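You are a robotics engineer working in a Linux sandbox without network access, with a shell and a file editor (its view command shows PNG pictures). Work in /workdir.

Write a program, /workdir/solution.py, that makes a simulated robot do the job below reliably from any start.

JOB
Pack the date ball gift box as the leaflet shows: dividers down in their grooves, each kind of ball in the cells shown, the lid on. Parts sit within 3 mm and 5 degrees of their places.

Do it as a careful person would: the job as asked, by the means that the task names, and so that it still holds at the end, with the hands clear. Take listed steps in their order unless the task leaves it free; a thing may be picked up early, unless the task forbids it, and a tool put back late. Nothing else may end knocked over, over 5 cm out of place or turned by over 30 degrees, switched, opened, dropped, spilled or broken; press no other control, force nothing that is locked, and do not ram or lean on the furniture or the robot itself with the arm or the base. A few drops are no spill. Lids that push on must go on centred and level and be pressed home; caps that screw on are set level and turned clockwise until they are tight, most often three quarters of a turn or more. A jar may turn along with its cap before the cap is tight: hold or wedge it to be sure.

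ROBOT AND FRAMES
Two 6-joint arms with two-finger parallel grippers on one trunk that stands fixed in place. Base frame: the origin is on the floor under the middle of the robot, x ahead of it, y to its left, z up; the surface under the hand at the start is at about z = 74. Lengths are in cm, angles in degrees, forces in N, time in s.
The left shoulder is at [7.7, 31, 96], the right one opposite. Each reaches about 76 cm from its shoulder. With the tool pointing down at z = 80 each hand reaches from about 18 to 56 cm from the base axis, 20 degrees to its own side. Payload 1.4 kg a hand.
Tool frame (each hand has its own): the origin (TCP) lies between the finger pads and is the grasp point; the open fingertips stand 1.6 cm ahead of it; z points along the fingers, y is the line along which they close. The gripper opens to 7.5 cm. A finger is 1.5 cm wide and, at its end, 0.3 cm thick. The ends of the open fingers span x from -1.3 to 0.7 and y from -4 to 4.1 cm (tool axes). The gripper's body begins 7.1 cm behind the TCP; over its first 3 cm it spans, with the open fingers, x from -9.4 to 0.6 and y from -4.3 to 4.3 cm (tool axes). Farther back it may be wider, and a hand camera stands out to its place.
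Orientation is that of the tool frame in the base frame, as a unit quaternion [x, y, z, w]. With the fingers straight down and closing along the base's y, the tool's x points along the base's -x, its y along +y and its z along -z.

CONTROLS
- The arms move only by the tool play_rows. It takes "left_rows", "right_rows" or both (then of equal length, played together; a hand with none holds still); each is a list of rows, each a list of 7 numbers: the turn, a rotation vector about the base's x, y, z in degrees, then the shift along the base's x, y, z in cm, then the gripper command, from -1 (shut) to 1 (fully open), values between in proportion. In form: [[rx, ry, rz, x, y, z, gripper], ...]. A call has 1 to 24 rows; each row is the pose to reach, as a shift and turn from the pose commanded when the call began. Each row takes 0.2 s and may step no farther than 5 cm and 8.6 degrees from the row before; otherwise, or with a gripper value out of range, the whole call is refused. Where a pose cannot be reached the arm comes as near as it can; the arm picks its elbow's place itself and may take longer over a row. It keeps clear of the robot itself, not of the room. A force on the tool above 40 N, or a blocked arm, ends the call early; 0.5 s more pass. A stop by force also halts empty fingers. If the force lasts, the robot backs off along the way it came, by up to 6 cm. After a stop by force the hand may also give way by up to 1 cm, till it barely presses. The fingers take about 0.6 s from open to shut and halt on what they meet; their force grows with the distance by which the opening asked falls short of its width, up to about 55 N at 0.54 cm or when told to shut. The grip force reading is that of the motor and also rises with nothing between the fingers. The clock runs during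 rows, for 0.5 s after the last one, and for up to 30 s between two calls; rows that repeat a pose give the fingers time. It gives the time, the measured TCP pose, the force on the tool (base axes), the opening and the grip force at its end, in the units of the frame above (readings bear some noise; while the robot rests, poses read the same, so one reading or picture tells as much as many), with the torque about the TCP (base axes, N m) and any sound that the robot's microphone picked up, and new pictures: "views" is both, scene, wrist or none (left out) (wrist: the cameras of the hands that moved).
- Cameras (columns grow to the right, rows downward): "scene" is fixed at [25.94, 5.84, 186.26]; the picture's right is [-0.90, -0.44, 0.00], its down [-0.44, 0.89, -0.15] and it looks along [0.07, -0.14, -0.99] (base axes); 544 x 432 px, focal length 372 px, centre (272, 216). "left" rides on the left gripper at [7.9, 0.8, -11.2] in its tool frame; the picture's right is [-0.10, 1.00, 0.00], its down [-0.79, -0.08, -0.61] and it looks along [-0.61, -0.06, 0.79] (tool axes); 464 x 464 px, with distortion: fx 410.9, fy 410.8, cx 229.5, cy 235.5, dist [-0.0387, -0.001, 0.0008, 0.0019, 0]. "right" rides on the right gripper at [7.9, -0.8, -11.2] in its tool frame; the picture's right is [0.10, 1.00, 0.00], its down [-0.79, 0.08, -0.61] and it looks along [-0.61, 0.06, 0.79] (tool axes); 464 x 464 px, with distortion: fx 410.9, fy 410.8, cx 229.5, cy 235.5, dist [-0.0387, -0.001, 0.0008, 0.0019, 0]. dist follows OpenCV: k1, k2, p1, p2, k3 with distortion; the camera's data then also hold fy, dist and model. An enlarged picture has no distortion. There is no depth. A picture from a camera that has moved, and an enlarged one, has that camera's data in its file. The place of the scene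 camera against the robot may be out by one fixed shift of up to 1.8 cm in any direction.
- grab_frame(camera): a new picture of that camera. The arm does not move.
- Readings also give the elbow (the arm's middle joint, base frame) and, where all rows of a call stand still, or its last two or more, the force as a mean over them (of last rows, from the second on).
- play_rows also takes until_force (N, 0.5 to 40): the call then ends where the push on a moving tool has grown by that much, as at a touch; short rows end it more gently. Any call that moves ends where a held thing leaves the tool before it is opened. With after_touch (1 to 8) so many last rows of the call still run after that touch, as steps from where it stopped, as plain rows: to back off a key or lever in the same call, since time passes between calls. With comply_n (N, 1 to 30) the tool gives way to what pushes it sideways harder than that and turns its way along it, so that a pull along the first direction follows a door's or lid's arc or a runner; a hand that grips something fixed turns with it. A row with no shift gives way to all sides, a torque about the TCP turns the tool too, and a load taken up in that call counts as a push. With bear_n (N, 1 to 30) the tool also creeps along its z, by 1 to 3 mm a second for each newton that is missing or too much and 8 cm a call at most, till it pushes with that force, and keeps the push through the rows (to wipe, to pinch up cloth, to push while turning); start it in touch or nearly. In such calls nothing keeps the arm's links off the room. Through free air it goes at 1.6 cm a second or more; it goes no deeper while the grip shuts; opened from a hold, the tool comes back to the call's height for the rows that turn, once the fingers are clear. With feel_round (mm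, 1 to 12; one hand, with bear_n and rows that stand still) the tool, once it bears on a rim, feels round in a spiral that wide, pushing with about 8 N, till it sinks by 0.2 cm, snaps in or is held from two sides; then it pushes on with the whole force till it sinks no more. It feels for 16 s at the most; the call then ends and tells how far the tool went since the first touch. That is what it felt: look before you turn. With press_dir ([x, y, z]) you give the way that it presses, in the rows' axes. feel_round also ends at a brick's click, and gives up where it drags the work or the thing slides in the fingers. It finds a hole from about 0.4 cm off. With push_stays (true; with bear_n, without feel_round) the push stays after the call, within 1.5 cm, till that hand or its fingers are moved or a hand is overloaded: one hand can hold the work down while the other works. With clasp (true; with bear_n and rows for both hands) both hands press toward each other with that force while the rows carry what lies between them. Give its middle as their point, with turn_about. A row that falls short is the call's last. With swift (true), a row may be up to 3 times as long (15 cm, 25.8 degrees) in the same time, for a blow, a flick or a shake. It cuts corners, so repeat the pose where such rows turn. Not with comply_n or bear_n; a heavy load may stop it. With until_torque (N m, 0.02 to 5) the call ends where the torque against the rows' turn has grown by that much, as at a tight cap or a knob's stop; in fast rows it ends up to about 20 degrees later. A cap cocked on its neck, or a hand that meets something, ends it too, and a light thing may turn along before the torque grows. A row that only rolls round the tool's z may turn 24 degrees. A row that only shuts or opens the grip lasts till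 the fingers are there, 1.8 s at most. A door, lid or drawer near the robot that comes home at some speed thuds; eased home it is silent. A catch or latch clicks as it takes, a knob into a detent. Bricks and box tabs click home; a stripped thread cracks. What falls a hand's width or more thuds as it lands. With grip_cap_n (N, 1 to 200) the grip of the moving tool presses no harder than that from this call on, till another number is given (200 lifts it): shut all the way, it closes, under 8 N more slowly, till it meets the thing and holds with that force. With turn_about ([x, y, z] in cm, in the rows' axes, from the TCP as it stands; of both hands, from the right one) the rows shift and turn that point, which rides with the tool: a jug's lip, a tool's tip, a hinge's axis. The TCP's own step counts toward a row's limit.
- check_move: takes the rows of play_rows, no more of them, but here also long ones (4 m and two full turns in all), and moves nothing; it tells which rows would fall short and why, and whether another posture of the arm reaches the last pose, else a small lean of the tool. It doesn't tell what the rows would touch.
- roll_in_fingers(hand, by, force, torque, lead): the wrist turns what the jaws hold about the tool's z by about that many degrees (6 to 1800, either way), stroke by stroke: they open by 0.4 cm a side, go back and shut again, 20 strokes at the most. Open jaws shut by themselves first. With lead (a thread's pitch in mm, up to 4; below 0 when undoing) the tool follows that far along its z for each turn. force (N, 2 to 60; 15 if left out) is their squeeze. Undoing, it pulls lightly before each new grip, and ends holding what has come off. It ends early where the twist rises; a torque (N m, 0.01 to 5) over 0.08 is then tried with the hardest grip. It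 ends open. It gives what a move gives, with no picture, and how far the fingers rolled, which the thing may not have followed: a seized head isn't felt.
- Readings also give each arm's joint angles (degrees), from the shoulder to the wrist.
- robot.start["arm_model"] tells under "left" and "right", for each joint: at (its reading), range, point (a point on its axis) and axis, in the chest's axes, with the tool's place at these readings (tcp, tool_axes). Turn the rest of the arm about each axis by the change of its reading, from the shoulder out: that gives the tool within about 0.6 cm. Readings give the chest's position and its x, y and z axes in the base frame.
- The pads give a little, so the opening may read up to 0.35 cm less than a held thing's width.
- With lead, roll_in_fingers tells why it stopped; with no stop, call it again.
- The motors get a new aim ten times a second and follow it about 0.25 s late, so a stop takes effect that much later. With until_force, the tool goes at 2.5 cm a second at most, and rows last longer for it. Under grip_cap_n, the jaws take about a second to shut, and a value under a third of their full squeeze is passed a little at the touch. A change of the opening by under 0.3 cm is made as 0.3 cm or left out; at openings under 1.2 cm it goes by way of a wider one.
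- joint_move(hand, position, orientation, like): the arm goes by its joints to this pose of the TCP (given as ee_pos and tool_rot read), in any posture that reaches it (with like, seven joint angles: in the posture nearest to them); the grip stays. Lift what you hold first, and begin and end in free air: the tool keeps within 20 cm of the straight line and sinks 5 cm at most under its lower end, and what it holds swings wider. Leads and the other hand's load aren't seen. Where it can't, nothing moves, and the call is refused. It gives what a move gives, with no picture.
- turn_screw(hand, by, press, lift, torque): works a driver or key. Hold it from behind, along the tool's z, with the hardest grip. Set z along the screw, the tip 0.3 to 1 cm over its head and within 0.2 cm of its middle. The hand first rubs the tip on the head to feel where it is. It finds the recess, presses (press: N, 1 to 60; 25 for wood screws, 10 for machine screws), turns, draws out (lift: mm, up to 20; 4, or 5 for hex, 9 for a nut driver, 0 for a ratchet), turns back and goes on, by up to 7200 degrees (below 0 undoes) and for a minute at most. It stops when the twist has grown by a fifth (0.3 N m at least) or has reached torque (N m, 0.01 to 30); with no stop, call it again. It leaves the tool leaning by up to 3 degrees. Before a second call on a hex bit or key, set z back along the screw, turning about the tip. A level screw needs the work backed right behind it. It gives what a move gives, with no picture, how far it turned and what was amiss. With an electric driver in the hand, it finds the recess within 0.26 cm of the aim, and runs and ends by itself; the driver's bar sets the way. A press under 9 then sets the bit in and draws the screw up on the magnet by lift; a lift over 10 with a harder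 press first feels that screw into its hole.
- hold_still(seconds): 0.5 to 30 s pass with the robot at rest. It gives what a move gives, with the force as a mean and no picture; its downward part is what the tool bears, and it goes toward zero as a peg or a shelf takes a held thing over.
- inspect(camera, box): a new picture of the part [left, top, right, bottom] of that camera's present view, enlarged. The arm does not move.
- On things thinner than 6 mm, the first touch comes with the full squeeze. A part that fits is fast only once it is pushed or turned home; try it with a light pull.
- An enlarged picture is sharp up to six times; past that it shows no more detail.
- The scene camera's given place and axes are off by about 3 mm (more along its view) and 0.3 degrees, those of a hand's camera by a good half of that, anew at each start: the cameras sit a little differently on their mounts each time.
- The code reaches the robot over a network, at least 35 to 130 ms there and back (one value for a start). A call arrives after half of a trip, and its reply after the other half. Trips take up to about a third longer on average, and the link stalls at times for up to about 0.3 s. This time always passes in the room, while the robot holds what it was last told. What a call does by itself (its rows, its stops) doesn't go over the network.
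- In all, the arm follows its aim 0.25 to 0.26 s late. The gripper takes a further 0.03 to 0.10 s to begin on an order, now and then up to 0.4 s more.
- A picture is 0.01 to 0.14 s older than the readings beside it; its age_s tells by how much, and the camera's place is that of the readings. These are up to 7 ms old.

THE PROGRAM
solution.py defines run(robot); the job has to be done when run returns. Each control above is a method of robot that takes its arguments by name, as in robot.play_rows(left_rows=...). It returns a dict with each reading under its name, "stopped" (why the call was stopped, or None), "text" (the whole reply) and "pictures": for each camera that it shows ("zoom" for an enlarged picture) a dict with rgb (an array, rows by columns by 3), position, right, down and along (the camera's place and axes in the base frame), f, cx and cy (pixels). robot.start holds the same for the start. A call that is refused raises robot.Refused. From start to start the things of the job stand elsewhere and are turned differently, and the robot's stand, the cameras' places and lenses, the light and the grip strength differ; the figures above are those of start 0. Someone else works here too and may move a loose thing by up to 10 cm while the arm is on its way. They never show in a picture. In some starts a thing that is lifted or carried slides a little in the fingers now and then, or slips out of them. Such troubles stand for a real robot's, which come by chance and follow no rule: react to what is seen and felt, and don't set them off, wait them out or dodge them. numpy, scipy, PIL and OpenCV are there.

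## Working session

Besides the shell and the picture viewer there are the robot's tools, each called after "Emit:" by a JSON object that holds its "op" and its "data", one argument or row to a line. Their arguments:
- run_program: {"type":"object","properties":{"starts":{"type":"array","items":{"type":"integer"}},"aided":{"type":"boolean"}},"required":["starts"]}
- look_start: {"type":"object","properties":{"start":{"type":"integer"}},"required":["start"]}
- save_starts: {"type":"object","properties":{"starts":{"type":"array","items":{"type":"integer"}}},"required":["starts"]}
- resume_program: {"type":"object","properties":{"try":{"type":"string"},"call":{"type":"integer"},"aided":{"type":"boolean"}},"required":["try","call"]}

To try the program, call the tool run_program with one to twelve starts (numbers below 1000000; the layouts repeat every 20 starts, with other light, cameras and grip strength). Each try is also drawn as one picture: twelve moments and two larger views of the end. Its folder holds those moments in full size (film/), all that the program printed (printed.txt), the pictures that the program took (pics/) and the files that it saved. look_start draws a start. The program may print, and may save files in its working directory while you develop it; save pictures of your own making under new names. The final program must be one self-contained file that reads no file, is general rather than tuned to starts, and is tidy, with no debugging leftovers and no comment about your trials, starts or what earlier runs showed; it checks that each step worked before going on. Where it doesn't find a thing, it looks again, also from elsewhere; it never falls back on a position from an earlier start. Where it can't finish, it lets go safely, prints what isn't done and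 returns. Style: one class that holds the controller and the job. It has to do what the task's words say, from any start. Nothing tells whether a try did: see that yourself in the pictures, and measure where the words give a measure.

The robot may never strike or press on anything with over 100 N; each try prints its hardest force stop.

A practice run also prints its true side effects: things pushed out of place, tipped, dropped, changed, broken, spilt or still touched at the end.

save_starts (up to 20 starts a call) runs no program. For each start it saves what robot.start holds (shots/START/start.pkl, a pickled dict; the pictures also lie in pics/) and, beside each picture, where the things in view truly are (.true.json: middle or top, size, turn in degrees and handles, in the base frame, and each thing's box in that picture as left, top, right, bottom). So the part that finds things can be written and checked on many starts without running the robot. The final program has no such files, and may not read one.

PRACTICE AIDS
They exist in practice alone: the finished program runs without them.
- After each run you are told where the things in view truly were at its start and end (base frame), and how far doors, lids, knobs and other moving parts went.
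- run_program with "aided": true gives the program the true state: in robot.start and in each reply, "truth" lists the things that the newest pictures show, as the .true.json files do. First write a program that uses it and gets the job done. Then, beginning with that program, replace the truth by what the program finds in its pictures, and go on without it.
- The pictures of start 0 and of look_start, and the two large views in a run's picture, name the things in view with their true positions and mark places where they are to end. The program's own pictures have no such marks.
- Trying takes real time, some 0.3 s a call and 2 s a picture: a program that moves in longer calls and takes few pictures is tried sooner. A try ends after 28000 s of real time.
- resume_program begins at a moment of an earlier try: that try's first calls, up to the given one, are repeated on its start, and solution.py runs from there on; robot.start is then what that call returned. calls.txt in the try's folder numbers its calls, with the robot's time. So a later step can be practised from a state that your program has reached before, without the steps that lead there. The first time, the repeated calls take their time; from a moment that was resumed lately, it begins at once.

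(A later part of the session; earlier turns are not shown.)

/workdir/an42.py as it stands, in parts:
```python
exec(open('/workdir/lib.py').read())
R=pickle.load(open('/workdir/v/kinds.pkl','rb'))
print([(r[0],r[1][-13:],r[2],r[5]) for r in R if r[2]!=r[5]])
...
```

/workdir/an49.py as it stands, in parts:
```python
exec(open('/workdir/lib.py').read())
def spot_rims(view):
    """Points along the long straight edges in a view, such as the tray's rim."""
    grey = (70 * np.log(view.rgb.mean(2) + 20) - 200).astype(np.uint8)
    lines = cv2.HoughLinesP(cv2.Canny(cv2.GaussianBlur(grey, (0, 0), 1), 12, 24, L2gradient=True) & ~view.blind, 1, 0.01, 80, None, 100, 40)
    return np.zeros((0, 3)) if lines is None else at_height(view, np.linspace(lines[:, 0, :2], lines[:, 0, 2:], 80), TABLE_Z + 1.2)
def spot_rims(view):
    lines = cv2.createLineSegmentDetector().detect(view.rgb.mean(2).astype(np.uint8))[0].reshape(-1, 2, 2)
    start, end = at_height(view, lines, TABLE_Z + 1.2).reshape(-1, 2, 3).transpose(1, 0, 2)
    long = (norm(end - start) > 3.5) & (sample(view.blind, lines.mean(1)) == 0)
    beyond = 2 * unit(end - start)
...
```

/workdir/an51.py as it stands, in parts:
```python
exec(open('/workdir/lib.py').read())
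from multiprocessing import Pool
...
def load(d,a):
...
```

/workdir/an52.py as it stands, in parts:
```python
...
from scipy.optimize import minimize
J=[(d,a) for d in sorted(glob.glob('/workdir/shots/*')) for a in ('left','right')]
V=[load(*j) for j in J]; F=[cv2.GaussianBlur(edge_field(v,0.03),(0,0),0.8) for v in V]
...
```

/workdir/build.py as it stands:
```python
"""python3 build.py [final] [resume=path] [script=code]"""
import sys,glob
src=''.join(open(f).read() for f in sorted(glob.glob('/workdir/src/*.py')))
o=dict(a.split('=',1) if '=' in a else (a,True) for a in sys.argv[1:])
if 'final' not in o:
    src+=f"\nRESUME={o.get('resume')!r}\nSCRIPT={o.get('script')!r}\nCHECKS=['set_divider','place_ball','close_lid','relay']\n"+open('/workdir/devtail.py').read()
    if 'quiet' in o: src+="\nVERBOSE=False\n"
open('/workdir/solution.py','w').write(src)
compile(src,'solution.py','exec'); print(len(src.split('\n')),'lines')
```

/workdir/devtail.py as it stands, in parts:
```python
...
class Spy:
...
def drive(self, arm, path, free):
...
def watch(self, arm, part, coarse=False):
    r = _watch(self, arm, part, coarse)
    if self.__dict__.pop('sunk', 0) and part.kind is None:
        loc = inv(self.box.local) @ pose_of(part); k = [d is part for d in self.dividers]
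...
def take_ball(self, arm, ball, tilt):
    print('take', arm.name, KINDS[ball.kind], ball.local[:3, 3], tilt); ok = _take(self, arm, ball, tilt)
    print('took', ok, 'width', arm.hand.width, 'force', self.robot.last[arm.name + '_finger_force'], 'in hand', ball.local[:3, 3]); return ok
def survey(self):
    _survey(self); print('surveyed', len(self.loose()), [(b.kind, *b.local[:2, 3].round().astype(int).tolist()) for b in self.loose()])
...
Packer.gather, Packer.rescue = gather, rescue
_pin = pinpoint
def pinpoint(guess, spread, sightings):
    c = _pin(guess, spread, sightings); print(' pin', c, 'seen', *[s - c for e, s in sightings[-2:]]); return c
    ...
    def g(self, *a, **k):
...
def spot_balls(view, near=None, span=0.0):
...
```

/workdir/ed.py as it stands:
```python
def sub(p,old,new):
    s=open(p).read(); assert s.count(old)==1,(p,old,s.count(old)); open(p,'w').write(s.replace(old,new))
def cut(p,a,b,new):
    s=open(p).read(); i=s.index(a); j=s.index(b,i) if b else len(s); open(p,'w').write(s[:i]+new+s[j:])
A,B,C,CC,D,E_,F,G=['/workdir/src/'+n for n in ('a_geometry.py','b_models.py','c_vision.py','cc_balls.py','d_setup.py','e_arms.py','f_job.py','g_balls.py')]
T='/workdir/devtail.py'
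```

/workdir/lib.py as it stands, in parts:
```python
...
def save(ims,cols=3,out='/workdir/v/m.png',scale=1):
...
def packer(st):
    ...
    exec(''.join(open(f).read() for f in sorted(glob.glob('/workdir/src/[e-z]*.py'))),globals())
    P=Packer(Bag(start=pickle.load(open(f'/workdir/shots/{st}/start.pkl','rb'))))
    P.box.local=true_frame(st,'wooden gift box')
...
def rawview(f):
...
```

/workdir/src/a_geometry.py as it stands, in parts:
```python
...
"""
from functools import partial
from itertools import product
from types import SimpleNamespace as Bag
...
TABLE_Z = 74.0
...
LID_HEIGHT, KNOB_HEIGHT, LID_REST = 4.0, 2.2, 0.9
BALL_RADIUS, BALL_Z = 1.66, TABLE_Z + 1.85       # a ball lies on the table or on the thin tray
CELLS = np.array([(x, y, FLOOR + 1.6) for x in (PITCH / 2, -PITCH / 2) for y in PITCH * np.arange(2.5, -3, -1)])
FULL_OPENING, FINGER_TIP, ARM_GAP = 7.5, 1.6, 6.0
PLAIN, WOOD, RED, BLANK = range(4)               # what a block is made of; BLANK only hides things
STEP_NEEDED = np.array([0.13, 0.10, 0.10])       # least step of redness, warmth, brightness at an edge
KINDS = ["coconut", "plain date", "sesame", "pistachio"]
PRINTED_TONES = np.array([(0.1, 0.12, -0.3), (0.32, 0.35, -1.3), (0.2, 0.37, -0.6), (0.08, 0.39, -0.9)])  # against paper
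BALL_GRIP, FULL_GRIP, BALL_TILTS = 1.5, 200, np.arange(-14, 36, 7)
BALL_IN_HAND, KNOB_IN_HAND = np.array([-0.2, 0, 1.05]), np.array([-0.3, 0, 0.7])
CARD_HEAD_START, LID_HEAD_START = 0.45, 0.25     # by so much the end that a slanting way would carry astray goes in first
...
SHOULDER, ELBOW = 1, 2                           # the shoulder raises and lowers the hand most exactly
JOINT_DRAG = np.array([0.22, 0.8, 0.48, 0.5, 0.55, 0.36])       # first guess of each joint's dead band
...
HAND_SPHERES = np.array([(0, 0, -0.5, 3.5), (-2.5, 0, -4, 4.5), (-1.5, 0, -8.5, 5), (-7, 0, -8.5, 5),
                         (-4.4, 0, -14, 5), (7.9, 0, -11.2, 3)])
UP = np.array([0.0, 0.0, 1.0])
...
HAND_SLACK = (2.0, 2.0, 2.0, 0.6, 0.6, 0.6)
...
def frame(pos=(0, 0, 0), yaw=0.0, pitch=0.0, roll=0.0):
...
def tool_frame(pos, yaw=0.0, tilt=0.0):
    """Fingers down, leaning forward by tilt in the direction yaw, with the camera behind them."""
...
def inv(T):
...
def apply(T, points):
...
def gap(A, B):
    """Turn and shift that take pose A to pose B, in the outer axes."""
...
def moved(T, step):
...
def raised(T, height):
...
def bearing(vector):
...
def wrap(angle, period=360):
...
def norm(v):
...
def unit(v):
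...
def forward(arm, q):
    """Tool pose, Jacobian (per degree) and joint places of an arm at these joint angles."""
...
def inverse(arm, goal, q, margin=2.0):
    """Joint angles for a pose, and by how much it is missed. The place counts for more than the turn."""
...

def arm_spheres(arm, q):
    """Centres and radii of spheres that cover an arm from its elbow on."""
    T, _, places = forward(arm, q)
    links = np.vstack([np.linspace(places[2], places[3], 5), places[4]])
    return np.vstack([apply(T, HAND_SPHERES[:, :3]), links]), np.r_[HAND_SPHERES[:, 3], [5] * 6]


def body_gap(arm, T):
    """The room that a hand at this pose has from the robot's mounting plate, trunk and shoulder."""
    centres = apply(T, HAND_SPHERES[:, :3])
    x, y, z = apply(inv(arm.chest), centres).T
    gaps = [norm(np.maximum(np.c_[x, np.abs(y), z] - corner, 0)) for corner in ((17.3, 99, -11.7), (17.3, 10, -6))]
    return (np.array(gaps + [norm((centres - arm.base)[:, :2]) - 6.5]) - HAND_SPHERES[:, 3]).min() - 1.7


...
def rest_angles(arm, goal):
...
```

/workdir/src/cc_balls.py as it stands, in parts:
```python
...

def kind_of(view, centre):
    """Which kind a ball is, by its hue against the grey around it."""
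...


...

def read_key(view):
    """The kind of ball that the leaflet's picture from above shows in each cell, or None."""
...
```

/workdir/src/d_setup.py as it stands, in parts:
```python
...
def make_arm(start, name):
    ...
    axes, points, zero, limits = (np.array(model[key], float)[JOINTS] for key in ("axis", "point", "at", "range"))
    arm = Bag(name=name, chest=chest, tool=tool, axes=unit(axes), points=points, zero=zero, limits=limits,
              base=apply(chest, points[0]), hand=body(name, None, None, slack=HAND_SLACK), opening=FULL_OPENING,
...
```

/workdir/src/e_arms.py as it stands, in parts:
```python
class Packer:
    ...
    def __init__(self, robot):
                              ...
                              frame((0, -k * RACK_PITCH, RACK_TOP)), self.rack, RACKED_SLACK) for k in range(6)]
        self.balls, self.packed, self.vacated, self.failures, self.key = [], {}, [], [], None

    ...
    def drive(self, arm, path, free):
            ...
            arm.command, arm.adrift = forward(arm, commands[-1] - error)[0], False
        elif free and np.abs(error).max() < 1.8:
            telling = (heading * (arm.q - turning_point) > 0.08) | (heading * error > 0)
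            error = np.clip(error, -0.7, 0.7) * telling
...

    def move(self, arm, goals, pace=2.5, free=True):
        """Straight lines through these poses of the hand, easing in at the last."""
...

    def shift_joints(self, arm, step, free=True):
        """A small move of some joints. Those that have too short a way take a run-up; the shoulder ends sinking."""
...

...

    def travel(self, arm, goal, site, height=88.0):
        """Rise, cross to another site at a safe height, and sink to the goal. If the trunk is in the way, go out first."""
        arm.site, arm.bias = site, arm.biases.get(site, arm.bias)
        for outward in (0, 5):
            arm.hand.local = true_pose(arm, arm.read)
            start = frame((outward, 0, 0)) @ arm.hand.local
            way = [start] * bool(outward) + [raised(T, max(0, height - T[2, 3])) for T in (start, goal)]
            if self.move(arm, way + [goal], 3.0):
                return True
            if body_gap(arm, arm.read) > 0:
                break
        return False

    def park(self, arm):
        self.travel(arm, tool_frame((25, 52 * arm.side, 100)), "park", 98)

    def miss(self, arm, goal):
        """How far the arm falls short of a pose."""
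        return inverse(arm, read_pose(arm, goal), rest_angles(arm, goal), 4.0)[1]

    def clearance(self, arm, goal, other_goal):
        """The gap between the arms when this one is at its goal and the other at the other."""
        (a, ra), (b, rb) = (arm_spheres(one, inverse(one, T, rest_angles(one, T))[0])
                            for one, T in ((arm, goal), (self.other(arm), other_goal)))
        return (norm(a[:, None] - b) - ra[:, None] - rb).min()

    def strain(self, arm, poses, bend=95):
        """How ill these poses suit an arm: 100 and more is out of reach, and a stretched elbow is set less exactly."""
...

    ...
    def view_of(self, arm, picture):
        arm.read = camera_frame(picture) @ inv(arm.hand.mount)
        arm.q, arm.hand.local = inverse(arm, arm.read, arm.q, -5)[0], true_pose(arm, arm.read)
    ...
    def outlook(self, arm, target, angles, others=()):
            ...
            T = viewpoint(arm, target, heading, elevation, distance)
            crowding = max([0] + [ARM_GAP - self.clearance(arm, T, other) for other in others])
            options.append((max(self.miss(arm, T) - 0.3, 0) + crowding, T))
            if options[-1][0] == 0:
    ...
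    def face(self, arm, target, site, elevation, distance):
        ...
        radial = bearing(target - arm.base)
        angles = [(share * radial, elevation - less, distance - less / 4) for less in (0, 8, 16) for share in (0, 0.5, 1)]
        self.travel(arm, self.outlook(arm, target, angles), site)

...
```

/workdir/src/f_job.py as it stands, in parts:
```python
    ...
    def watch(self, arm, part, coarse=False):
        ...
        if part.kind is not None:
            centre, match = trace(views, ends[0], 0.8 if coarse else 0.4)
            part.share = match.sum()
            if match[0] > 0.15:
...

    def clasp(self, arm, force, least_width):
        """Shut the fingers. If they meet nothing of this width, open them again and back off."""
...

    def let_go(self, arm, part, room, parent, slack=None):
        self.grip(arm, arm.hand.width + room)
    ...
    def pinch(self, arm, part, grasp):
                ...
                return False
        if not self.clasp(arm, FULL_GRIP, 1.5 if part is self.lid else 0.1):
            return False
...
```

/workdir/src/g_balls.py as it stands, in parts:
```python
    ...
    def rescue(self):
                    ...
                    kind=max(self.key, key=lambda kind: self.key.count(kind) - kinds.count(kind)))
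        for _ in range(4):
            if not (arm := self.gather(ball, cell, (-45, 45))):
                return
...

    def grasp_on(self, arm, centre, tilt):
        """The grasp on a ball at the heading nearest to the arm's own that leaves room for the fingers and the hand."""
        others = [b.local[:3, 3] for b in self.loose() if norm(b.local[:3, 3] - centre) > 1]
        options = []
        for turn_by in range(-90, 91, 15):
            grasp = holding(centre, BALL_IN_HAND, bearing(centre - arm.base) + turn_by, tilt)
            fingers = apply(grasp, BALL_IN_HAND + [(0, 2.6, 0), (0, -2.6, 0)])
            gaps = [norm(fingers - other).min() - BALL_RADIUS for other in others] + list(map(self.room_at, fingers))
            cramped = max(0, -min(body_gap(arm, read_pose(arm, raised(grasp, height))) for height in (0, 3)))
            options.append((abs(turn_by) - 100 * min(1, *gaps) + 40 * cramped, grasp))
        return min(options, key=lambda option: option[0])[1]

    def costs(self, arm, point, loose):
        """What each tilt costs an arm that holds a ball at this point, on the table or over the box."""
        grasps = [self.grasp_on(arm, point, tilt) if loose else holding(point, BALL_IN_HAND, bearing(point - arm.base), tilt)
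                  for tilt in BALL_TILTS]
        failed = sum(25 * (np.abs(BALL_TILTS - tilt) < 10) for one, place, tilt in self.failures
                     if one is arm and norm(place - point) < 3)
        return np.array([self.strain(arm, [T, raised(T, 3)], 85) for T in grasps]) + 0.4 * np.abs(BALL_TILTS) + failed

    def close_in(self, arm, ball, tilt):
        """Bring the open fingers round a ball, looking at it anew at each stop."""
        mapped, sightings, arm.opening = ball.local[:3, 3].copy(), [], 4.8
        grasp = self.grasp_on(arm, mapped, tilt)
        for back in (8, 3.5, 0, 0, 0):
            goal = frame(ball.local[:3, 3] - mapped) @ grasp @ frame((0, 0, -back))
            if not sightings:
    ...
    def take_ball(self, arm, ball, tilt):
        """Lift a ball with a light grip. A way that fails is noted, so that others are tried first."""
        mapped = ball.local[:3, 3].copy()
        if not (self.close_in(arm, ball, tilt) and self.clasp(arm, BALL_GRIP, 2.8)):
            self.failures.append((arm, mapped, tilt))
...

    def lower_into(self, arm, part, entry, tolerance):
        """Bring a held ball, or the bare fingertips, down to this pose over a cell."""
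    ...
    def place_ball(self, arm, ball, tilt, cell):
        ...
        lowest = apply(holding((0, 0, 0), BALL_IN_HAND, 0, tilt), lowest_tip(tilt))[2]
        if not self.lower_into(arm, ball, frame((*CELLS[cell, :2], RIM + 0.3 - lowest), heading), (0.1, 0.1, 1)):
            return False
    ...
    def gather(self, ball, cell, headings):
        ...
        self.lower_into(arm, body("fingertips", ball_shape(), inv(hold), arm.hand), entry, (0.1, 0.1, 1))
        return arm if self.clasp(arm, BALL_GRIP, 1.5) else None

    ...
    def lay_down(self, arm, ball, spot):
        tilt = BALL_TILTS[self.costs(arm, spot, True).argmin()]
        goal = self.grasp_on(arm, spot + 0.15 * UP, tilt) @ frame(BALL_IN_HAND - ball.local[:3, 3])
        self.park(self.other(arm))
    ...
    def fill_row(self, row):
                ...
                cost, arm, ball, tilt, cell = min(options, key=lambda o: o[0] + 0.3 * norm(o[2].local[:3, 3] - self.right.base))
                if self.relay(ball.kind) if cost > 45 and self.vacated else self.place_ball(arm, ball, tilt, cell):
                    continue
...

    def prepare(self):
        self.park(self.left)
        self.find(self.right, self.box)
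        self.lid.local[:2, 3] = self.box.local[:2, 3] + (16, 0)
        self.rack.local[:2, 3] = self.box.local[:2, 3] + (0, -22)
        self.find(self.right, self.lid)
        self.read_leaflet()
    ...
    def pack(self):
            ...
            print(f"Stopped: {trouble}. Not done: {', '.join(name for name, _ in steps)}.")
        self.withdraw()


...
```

```bash
cd /workdir && rm -rf src_bak_038 && cp -r src src_bak_038 && python3 - <<'E'
from ed import *
# constants
sub(A,"from functools import partial\n","from collections import Counter\nfrom contextlib import suppress\nfrom functools import partial\n")
sub(A,"BALL_GRIP, FULL_GRIP, BALL_TILTS = 1.5, 200, np.arange(-14, 36, 7)\nBALL_IN_HAND, KNOB_IN_HAND = np.array([-0.2, 0, 1.05]), np.array([-0.3, 0, 0.7])",
"BALL_GRIP, FULL_GRIP, BALL_OPENING, BALL_TILTS = 1.5, 200, 4.8, np.arange(-14, 36, 7)\nBALL_IN_HAND, KNOB_IN_HAND = np.array([-0.15, 0, 0.85]), np.array([-0.3, 0, 0.7])")
sub(A,"FULL_OPENING, FINGER_TIP, ARM_GAP = 7.5, 1.6, 6.0\n","FULL_OPENING, FINGER_TIP, ARM_GAP, LEAST_BEND = 7.5, 1.6, 6.0, 24\nTIP_OUTLINE = np.array([(0.72, 0.42, 0), (0.61, 0.23, 1.5), (0.53, 0, 1.5), (-0.8, 0.04, 1.6)])\n")
cut(A,"def arm_spheres","def body_gap",'''def arm_spheres(arm, q):
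    """Centres and radii of spheres that cover an arm from its elbow on."""
    T, _, places = forward(arm, q)
    links = np.vstack([np.linspace(places[2], places[3], 5), places[4]])
    return np.vstack([apply(T, HAND_SPHERES[:, :3]), links]), np.r_[HAND_SPHERES[:, 3], [5] * 6]


def arms_gap(arm, q, other, other_q):
    (a, a_radii), (b, b_radii) = arm_spheres(arm, q), arm_spheres(other, other_q)
    return (norm(a[:, None] - b) - a_radii[:, None] - b_radii).min()


''')
# vision
cut(CC,"def kind_of","def pinpoint",'''def fingertip_shift(views):
    """How far the fingertips are, in these views of one hand, from where its camera's given place has them."""
    edge = np.vstack([np.linspace(a, b, n, endpoint=False) for a, b, n in zip(TIP_OUTLINE, TIP_OUTLINE[1:], (14, 6, 14))])
    hand, field = views[-1].eye, np.mean([edge_field(view, 0.03) for view in views], 0)
    tips, shift = np.array([(edge + (0, hand.width / 2, 0)) * (1, side, 1) for side in (-1, 1)]), np.zeros(3)
    for reach in (0.9, 0.3, 0.1):
        shifts = shift + reach * np.array(list(product(np.linspace(-1, 1, 13), repeat=3)))
        pixels = project(views[-1], apply(hand.local, tips + shifts[:, None, None]))[0]
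        match = roundness(cv2.GaussianBlur(field, (0, 0), 2.5 * reach), pixels[..., None, :])[..., 1:-1, 0]
        shift = shifts[((np.maximum(match, 0) ** 2).mean((1, 2)) - 0.1 * norm(shifts) ** 2).argmax()]
    return shift


def kind_of(view, centre):
    """Which kind a ball is. The light's cast shows on the grey around it, and shifts redness half as far as warmth."""
    colour = sample(view.rgb, rings(view, centre, BALL_RADIUS * np.linspace(0.1, 1.6, 16), 72)[0])
    redness, warmth, _ = tones(colour[:, :7].mean((0, 1)))
    hue, grey = redness - warmth / 2, np.percentile(tones(colour[:, -4:])[..., 1], 25)
    return KINDS.index("pistachio" if hue < -0.075 else "coconut" if warmth - grey / 2 < 0.14 else
                       "sesame" if hue < -0.005 else "plain date")


''')
sub(CC,"def read_key(view):",'''def spot_rims(view):
    """Points along the long straight edges in a view, such as the tray's rim, and a little beyond their ends."""
    found = cv2.createLineSegmentDetector().detect(view.rgb.mean(2).astype(np.uint8))[0].reshape(-1, 2, 2)
    start, end = (at_height(view, found[:, k], TABLE_Z + 1.2) for k in (0, 1))
    long, beyond = (norm(end - start) > 3.5) & (sample(view.blind, found.mean(1)) == 0), 2 * unit(end - start)
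    return np.linspace((start - beyond)[long], (end + beyond)[long], 60).reshape(-1, 3)


def read_key(view):''')
cut(D,"    arm = Bag(name",None,'''    limits[ELBOW, 0] = LEAST_BEND
    arm = Bag(name=name, side=1 if name == "left" else -1, chest=chest, tool=tool, axes=unit(axes), points=points,
              zero=zero, limits=limits, base=apply(chest, points[0]), hand=body(name, None, None, slack=HAND_SLACK),
              opening=FULL_OPENING, pickup=None, least_width=0, adrift=False, sag=np.zeros(6), drag=JOINT_DRAG,
              site="start", bias=np.zeros(6), biases={})
    sense(arm, start)
    arm.mount = arm.hand.mount = inv(arm.read) @ camera_frame(picture)
    arm.command, arm.lens = arm.read, make_view(picture, arm.hand)
    return arm
''')
# arms
sub(E_,"self.balls, self.packed, self.vacated, self.failures, self.key = [], {}, [], [], None","self.key, self.balls, self.packed, self.vacated, self.failures, self.rims = None, [], {}, [], [], np.zeros((0, 3))")
sub(E_,'''        elif free and np.abs(error).max() < 1.8:
''','''        elif free and np.abs(error).max() > 1.8:
            arm.adrift = True
        elif free:
''')
cut(E_,"    def move(self","    def shift_joints",'''    def route(self, arm, goals, pace):
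        """Joint angles for straight lines through these poses of the hand, easing in at the last."""
        poses, last = [], arm.read
        for goal in goals:
            goal = read_pose(arm, goal)
            step = gap(last, goal)
            n = int(max(norm(step[3:]), norm(step[:3]) / 2.2) / pace) + 1
            poses += [moved(last, step * k / n) for k in range(1, n + 1)]
            last = goal
        poses[-1:] = [moved(last, -step / n * share) for share in (0.5, 0.2, 0.07, 0)]
        path = [arm.q]
        for T in poses:
            path.append(inverse(arm, T, path[-1])[0])
        return path[1:]

    def move(self, arm, goal, free=True):
        return self.drive(arm, self.route(arm, [goal], 2.5), free)

''')
cut(E_,"    def travel(self","    def miss(self",'''    def travel(self, arm, goal, site, height=88.0):
        """Rise, cross to another site at a safe height, and sink to the goal.

        Where the other arm is in the way, it is parked first. Where the trunk is, the hand goes outward first.
        """
        arm.site, arm.bias, other = site, arm.biases.get(site, arm.bias), self.other(arm)
        for outward in (0, 5):
            arm.hand.local = true_pose(arm, arm.read)
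            start = frame((outward, 0, 0)) @ arm.hand.local
            way = [start] * bool(outward) + [raised(T, max(0, height - T[2, 3])) for T in (start, goal)]
            path = self.route(arm, way + [goal], 3.0)
            if other.site != "park" and min(arms_gap(arm, q, other, other.q) for q in path) < ARM_GAP / 2:
                self.park(other)
            if self.drive(arm, path, True):
                return True
            if body_gap(arm, arm.read) > 0:
                break
        return False

    def park(self, arm):
        if not any(self.travel(arm, tool_frame((25, 52 * arm.side, 100)), "park", height) for height in (98, 92, 95)):
            raise RuntimeError(f"the {arm.name} arm could not be cleared away")

''')
cut(E_,"        (a, ra), (b, rb) = (arm_spheres(one","    def strain",'''        other = self.other(arm)
        q, other_q = (inverse(one, T, rest_angles(one, T))[0] for one, T in ((arm, goal), (other, other_goal)))
        return arms_gap(arm, q, other, other_q)

''')
sub(E_,"camera_frame(picture) @ inv(arm.hand.mount)","camera_frame(picture) @ inv(arm.mount)")
sub(E_,'''            crowding = max([0] + [ARM_GAP - self.clearance(arm, T, other) for other in others])
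''','''            crowding = max(0, 1 - body_gap(arm, T), *[ARM_GAP - self.clearance(arm, T, other) for other in others])
''')
sub(E_,'''        angles = [(share * radial, elevation - less, distance - less / 4) for less in (0, 8, 16) for share in (0, 0.5, 1)]
''','''        angles = [(share * radial, elevation + more, distance - abs(more) / 4)
                  for more in (0, -8, -16, 10, 20) for share in (0, 0.5, 1)]
''')
# job
for p in (F,G):
    s=open(p).read()
    import re
    s=re.sub(r'self\.move\(arm, \[(.*?)\](, free=False)?\)\n',lambda m:f'self.move(arm, {m[1]}{m[2] or ""})\n',s); open(p,'w').write(s)
sub(F,"            centre, match = trace(views, ends[0], 0.8 if coarse else 0.4)\n","            reach = (0.8, 0.8, 0.15) if part.parent is self.box else 0.8 if coarse else 0.4\n            centre, match = trace(views, ends[0], reach)\n")
cut(F,"    def clasp(self","    def let_go",'''    def clasp(self, arm, force, least, most):
        """Shut the fingers. If they meet nothing of a width between these, open them again and back off."""
        opening, arm.pickup, arm.least_width = arm.opening, arm.hand.local, 0.85 * least
        self.grip(arm, 0, grip_cap_n=force)
        if least < arm.hand.width < most:
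            return True
        self.grip(arm, opening)
        self.back_off(arm)
        return False

''')
sub(F,"self.clasp(arm, FULL_GRIP, 1.5 if part is self.lid else 0.1)","self.clasp(arm, FULL_GRIP, *((1.5, 3) if part is self.lid else (0.1, 1)))")
cut(G,"    def survey(self)","        for _ in range(4):\n            if not (arm := self.gather",'''    def missing(self):
        """The kinds of which the key has more than are mapped."""
        return list(Counter(self.key) - Counter(ball.kind for ball in self.balls))

    def survey(self):
        """Map the balls that lie about, looking to the left of the box and then all round till none is missing."""
        self.balls, self.left.opening = list(self.packed.values()), max(self.left.opening, BALL_OPENING)
        self.park(self.right)
        self.find(self.left, self.box)
        for spot in ((-4, 33), (8, 33), (-10, 33), (0, 45), (0, 20), (-12, 12), (-12, -8), (10, 12), (10, -8), (0, -22)):
            self.face(self.left, np.r_[self.box.local[:2, 3] + spot, BALL_Z], "box", 60, 40)
            view = self.snap(self.left)
            self.rims = np.vstack([self.rims, spot_rims(view)])
            for seen in spot_balls(view):
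                centre, as_knob = (at_height(view, project(view, seen)[0], z)[0] for z in (BALL_Z, BALL_Z + LID_HEIGHT))
                if self.room_at(centre) > 0 and self.room_at(as_knob) > -3:
                    self.balls = [ball for ball in self.balls if norm(pose_of(ball)[:3, 3] - centre) > 2.8]
                    self.balls.append(body("ball", ball_shape(), frame(centre), kind=kind_of(view, seen)))
            if not self.missing():
                return
        self.rescue()

    def rescue(self):
        """A missing ball may have fallen into a cell. If that is not one for its kind, it is lifted out."""
        self.find(self.left, self.box)
        view, cells = self.snap(self.left), [cell for cell in range(len(CELLS)) if cell not in self.packed]
        traces = {cell: trace([view], apply(self.box.local, CELLS[cell]), (0.7, 0.7, 0.15)) for cell in cells}
        cell = max(cells, key=lambda cell: traces[cell][1][0])
        ball = body("ball", ball_shape(), frame(apply(inv(self.box.local), traces[cell][0])), self.box, kind=self.missing()[0])
''')
cut(G,"    def grasp_on(self","            goal = frame(ball.local[:3, 3] - mapped)",'''    def grasp_on(self, arm, centre, tilt):
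        """The grasp on a ball that leaves the fingers most room for the least turn of the hand, and what it costs."""
        others = [ball.local[:3, 3] for ball in self.loose() if norm(ball.local[:3, 3] - centre) > 1]
        rims, options = self.rims[norm(self.rims - centre) < 5], []
        for turn_by in range(-90, 91, 15):
            grasp = holding(centre, BALL_IN_HAND, bearing(centre - arm.base) + turn_by, tilt)
            fingers = centre + np.outer((-2.6, -2, 2, 2.6), grasp[:3, 1])
            room = min(norm((fingers[:, None] - rims)[..., :2]).min(initial=1.3) - 0.3, *map(self.room_at, fingers[::3]),
                       *[norm(fingers - other).min() - BALL_RADIUS for other in others])
            cramped = max(0, -min(body_gap(arm, read_pose(arm, raised(grasp, height))) for height in (0, 3)))
            failed = sum(norm(step[:3]) < 35 and norm(step[3:]) < 3 for step in (gap(T, grasp) for T in self.failures))
            options.append((0.15 * abs(turn_by) + 40 * (1 - room) + 15 * cramped + 20 * failed, turn_by, grasp))
        return next((grasp, cost) for cost, turn_by, grasp in sorted(options, key=lambda option: option[0])
                    if turn_by == 0 or self.miss(arm, grasp) < 0.3)

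    def costs(self, arm, point, loose):
        """What each tilt costs an arm that holds a ball at this point, on the table or over the box."""
        grasps = [self.grasp_on(arm, point, tilt) if loose else (holding(point, BALL_IN_HAND, bearing(point - arm.base), tilt), 0)
                  for tilt in BALL_TILTS]
        return np.array([cost + self.strain(arm, [T, raised(T, 3)], 85) for T, cost in grasps]) + 0.4 * np.abs(BALL_TILTS)

    def close_in(self, arm, ball, grasp):
        """Bring the open fingers round a ball, looking at it anew at each stop."""
        mapped, sightings, arm.opening = ball.local[:3, 3].copy(), [], BALL_OPENING
        for back in (8, 3.5, 0, 0, 0):
''')
cut(G,"        mapped = ball.local[:3, 3].copy()\n        if not (self.close_in","    def lower_into",'''        grasp = self.grasp_on(arm, ball.local[:3, 3], tilt)[0]
        if self.close_in(arm, ball, grasp) and self.clasp(arm, BALL_GRIP, 2.85, 3.45):
            spot = np.r_[apply(grasp, BALL_IN_HAND)[:2], ball.local[2, 3]]
            in_hand = apply(inv(arm.hand.local), ball.local[:3, 3]) * [1, 0, 1]
            ball.parent, ball.local = arm.hand, inv(holding((0, 0, 0), in_hand, 0, tilt))
            self.back_off(arm)
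            if self.holds(arm):
                self.vacated.append(spot)
                return True
        self.failures.append(grasp)
        return False

''')
sub(G,"RIM + 0.3 - lowest","RIM + 0.2 - lowest")
sub(G,"self.clasp(arm, BALL_GRIP, 1.5)","self.clasp(arm, BALL_GRIP, 1.5, 3.45)")
sub(G,"self.grasp_on(arm, spot + 0.15 * UP, tilt) @","self.grasp_on(arm, spot + 0.15 * UP, tilt)[0] @")
sub(G,"cost > 45","cost > 50")
sub(G,'''    def prepare(self):
        self.park(self.left)
''','''    def prepare(self):
        """Find out how the cameras sit on the hands, where the box and the lid are, and what the leaflet shows."""
        for arm in self.arms:
            self.park(arm)
            arm.hand.mount = frame(-fingertip_shift([arm.lens, self.snap(arm)])) @ arm.mount
''')
sub(G,"        self.withdraw()\n","        with suppress(RuntimeError, self.robot.Refused):\n            self.withdraw()\n")
# dev tail
sub(T,"if self.__dict__.pop('sunk', 0) and part.kind is None:","if self.__dict__.pop('sunk', 0) and len(part.shape.points):")
sub(T,"_pin = pinpoint",'''_tipshift = fingertip_shift
def fingertip_shift(views):
    s = _tipshift(views); print('tips', s, _tipshift(views[:1]), _tipshift(views[1:])); return s
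_park = Packer.park
def park(self, arm):
    import sys
    if sys._getframe(1).f_code.co_name == 'travel': print(' !! in the way:', arm.name, self.robot.n)
    _park(self, arm)
Packer.park = park
_pin = pinpoint''')
sub(T,"print('take', arm.name, KINDS[ball.kind], ball.local[:3, 3], tilt);","g, c = self.grasp_on(arm, ball.local[:3, 3], tilt); print('take', arm.name, KINDS[ball.kind], ball.local[:3, 3], tilt, 'turn', round(wrap(bearing(g[:3, 1]) - 90 - bearing(g[:3, 3] - arm.base))), 'cost', round(c));")
E
grep -n "self.move" src/*.py; python3 build.py; python3 - <<'E'
exec(open('/workdir/lib.py').read())
R=pickle.load(open('/workdir/v/kinds.pkl','rb'))
bad=[]
for r in R:
    colour=r[4].astype(np.float32)
    redness, warmth, _ = tones(colour[:, :7].mean((0, 1)))
    hue, grey = redness - warmth / 2, np.percentile(tones(colour[:, -4:])[..., 1], 25)
    k=KINDS.index("pistachio" if hue < -0.075 else "coconut" if warmth - grey / 2 < 0.14 else "sesame" if hue < -0.005 else "plain date")
    if k!=r[2]: bad.append((r[0],r[1][-13:],r[2],k))
print(bad)
w=[]
for d in sorted(glob.glob('/workdir/shots/*')):
    st=pickle.load(open(d+'/start.pkl','rb'))
    w+=[fingertip_shift([make_arm(st,a).lens]) for a in ('left','right')]
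print(np.sort(norm(np.array(w)))[-8:])
E
```

```text
src/f_job.py:125:        self.move(arm, raised(arm.hand.local, height))
src/f_job.py:149:                arrived = self.move(arm, goal)
src/g_balls.py:94:                arrived = self.move(arm, goal)
src/g_balls.py:189:        self.move(arm, goal, free=False)
src/g_balls.py:241:                self.move(arm, raised(arm.pickup, 0.2), free=False)
1678 lines
[('031_start21', '/309_left.png', 0, 1), ('031_start21', '/309_left.png', 0, 1)]
[0.41 0.41 0.41 0.43 0.43 0.47 0.47 0.5 ]
```

```bash
cd /workdir && python3 - <<'E'
exec(open('/workdir/lib.py').read())
v=rawview('/workdir/runs/031_start21/pics/309_left.png')
im=v.rgb.astype(np.uint8).copy()
for c in spot_balls(v):
    p=project(v,c)[0].astype(int); cv2.putText(im,str(kind_of(v,c)),tuple(p),0,0.6,(255,0,255),2)
save([im],1)
E
```

```text
(no output)
```

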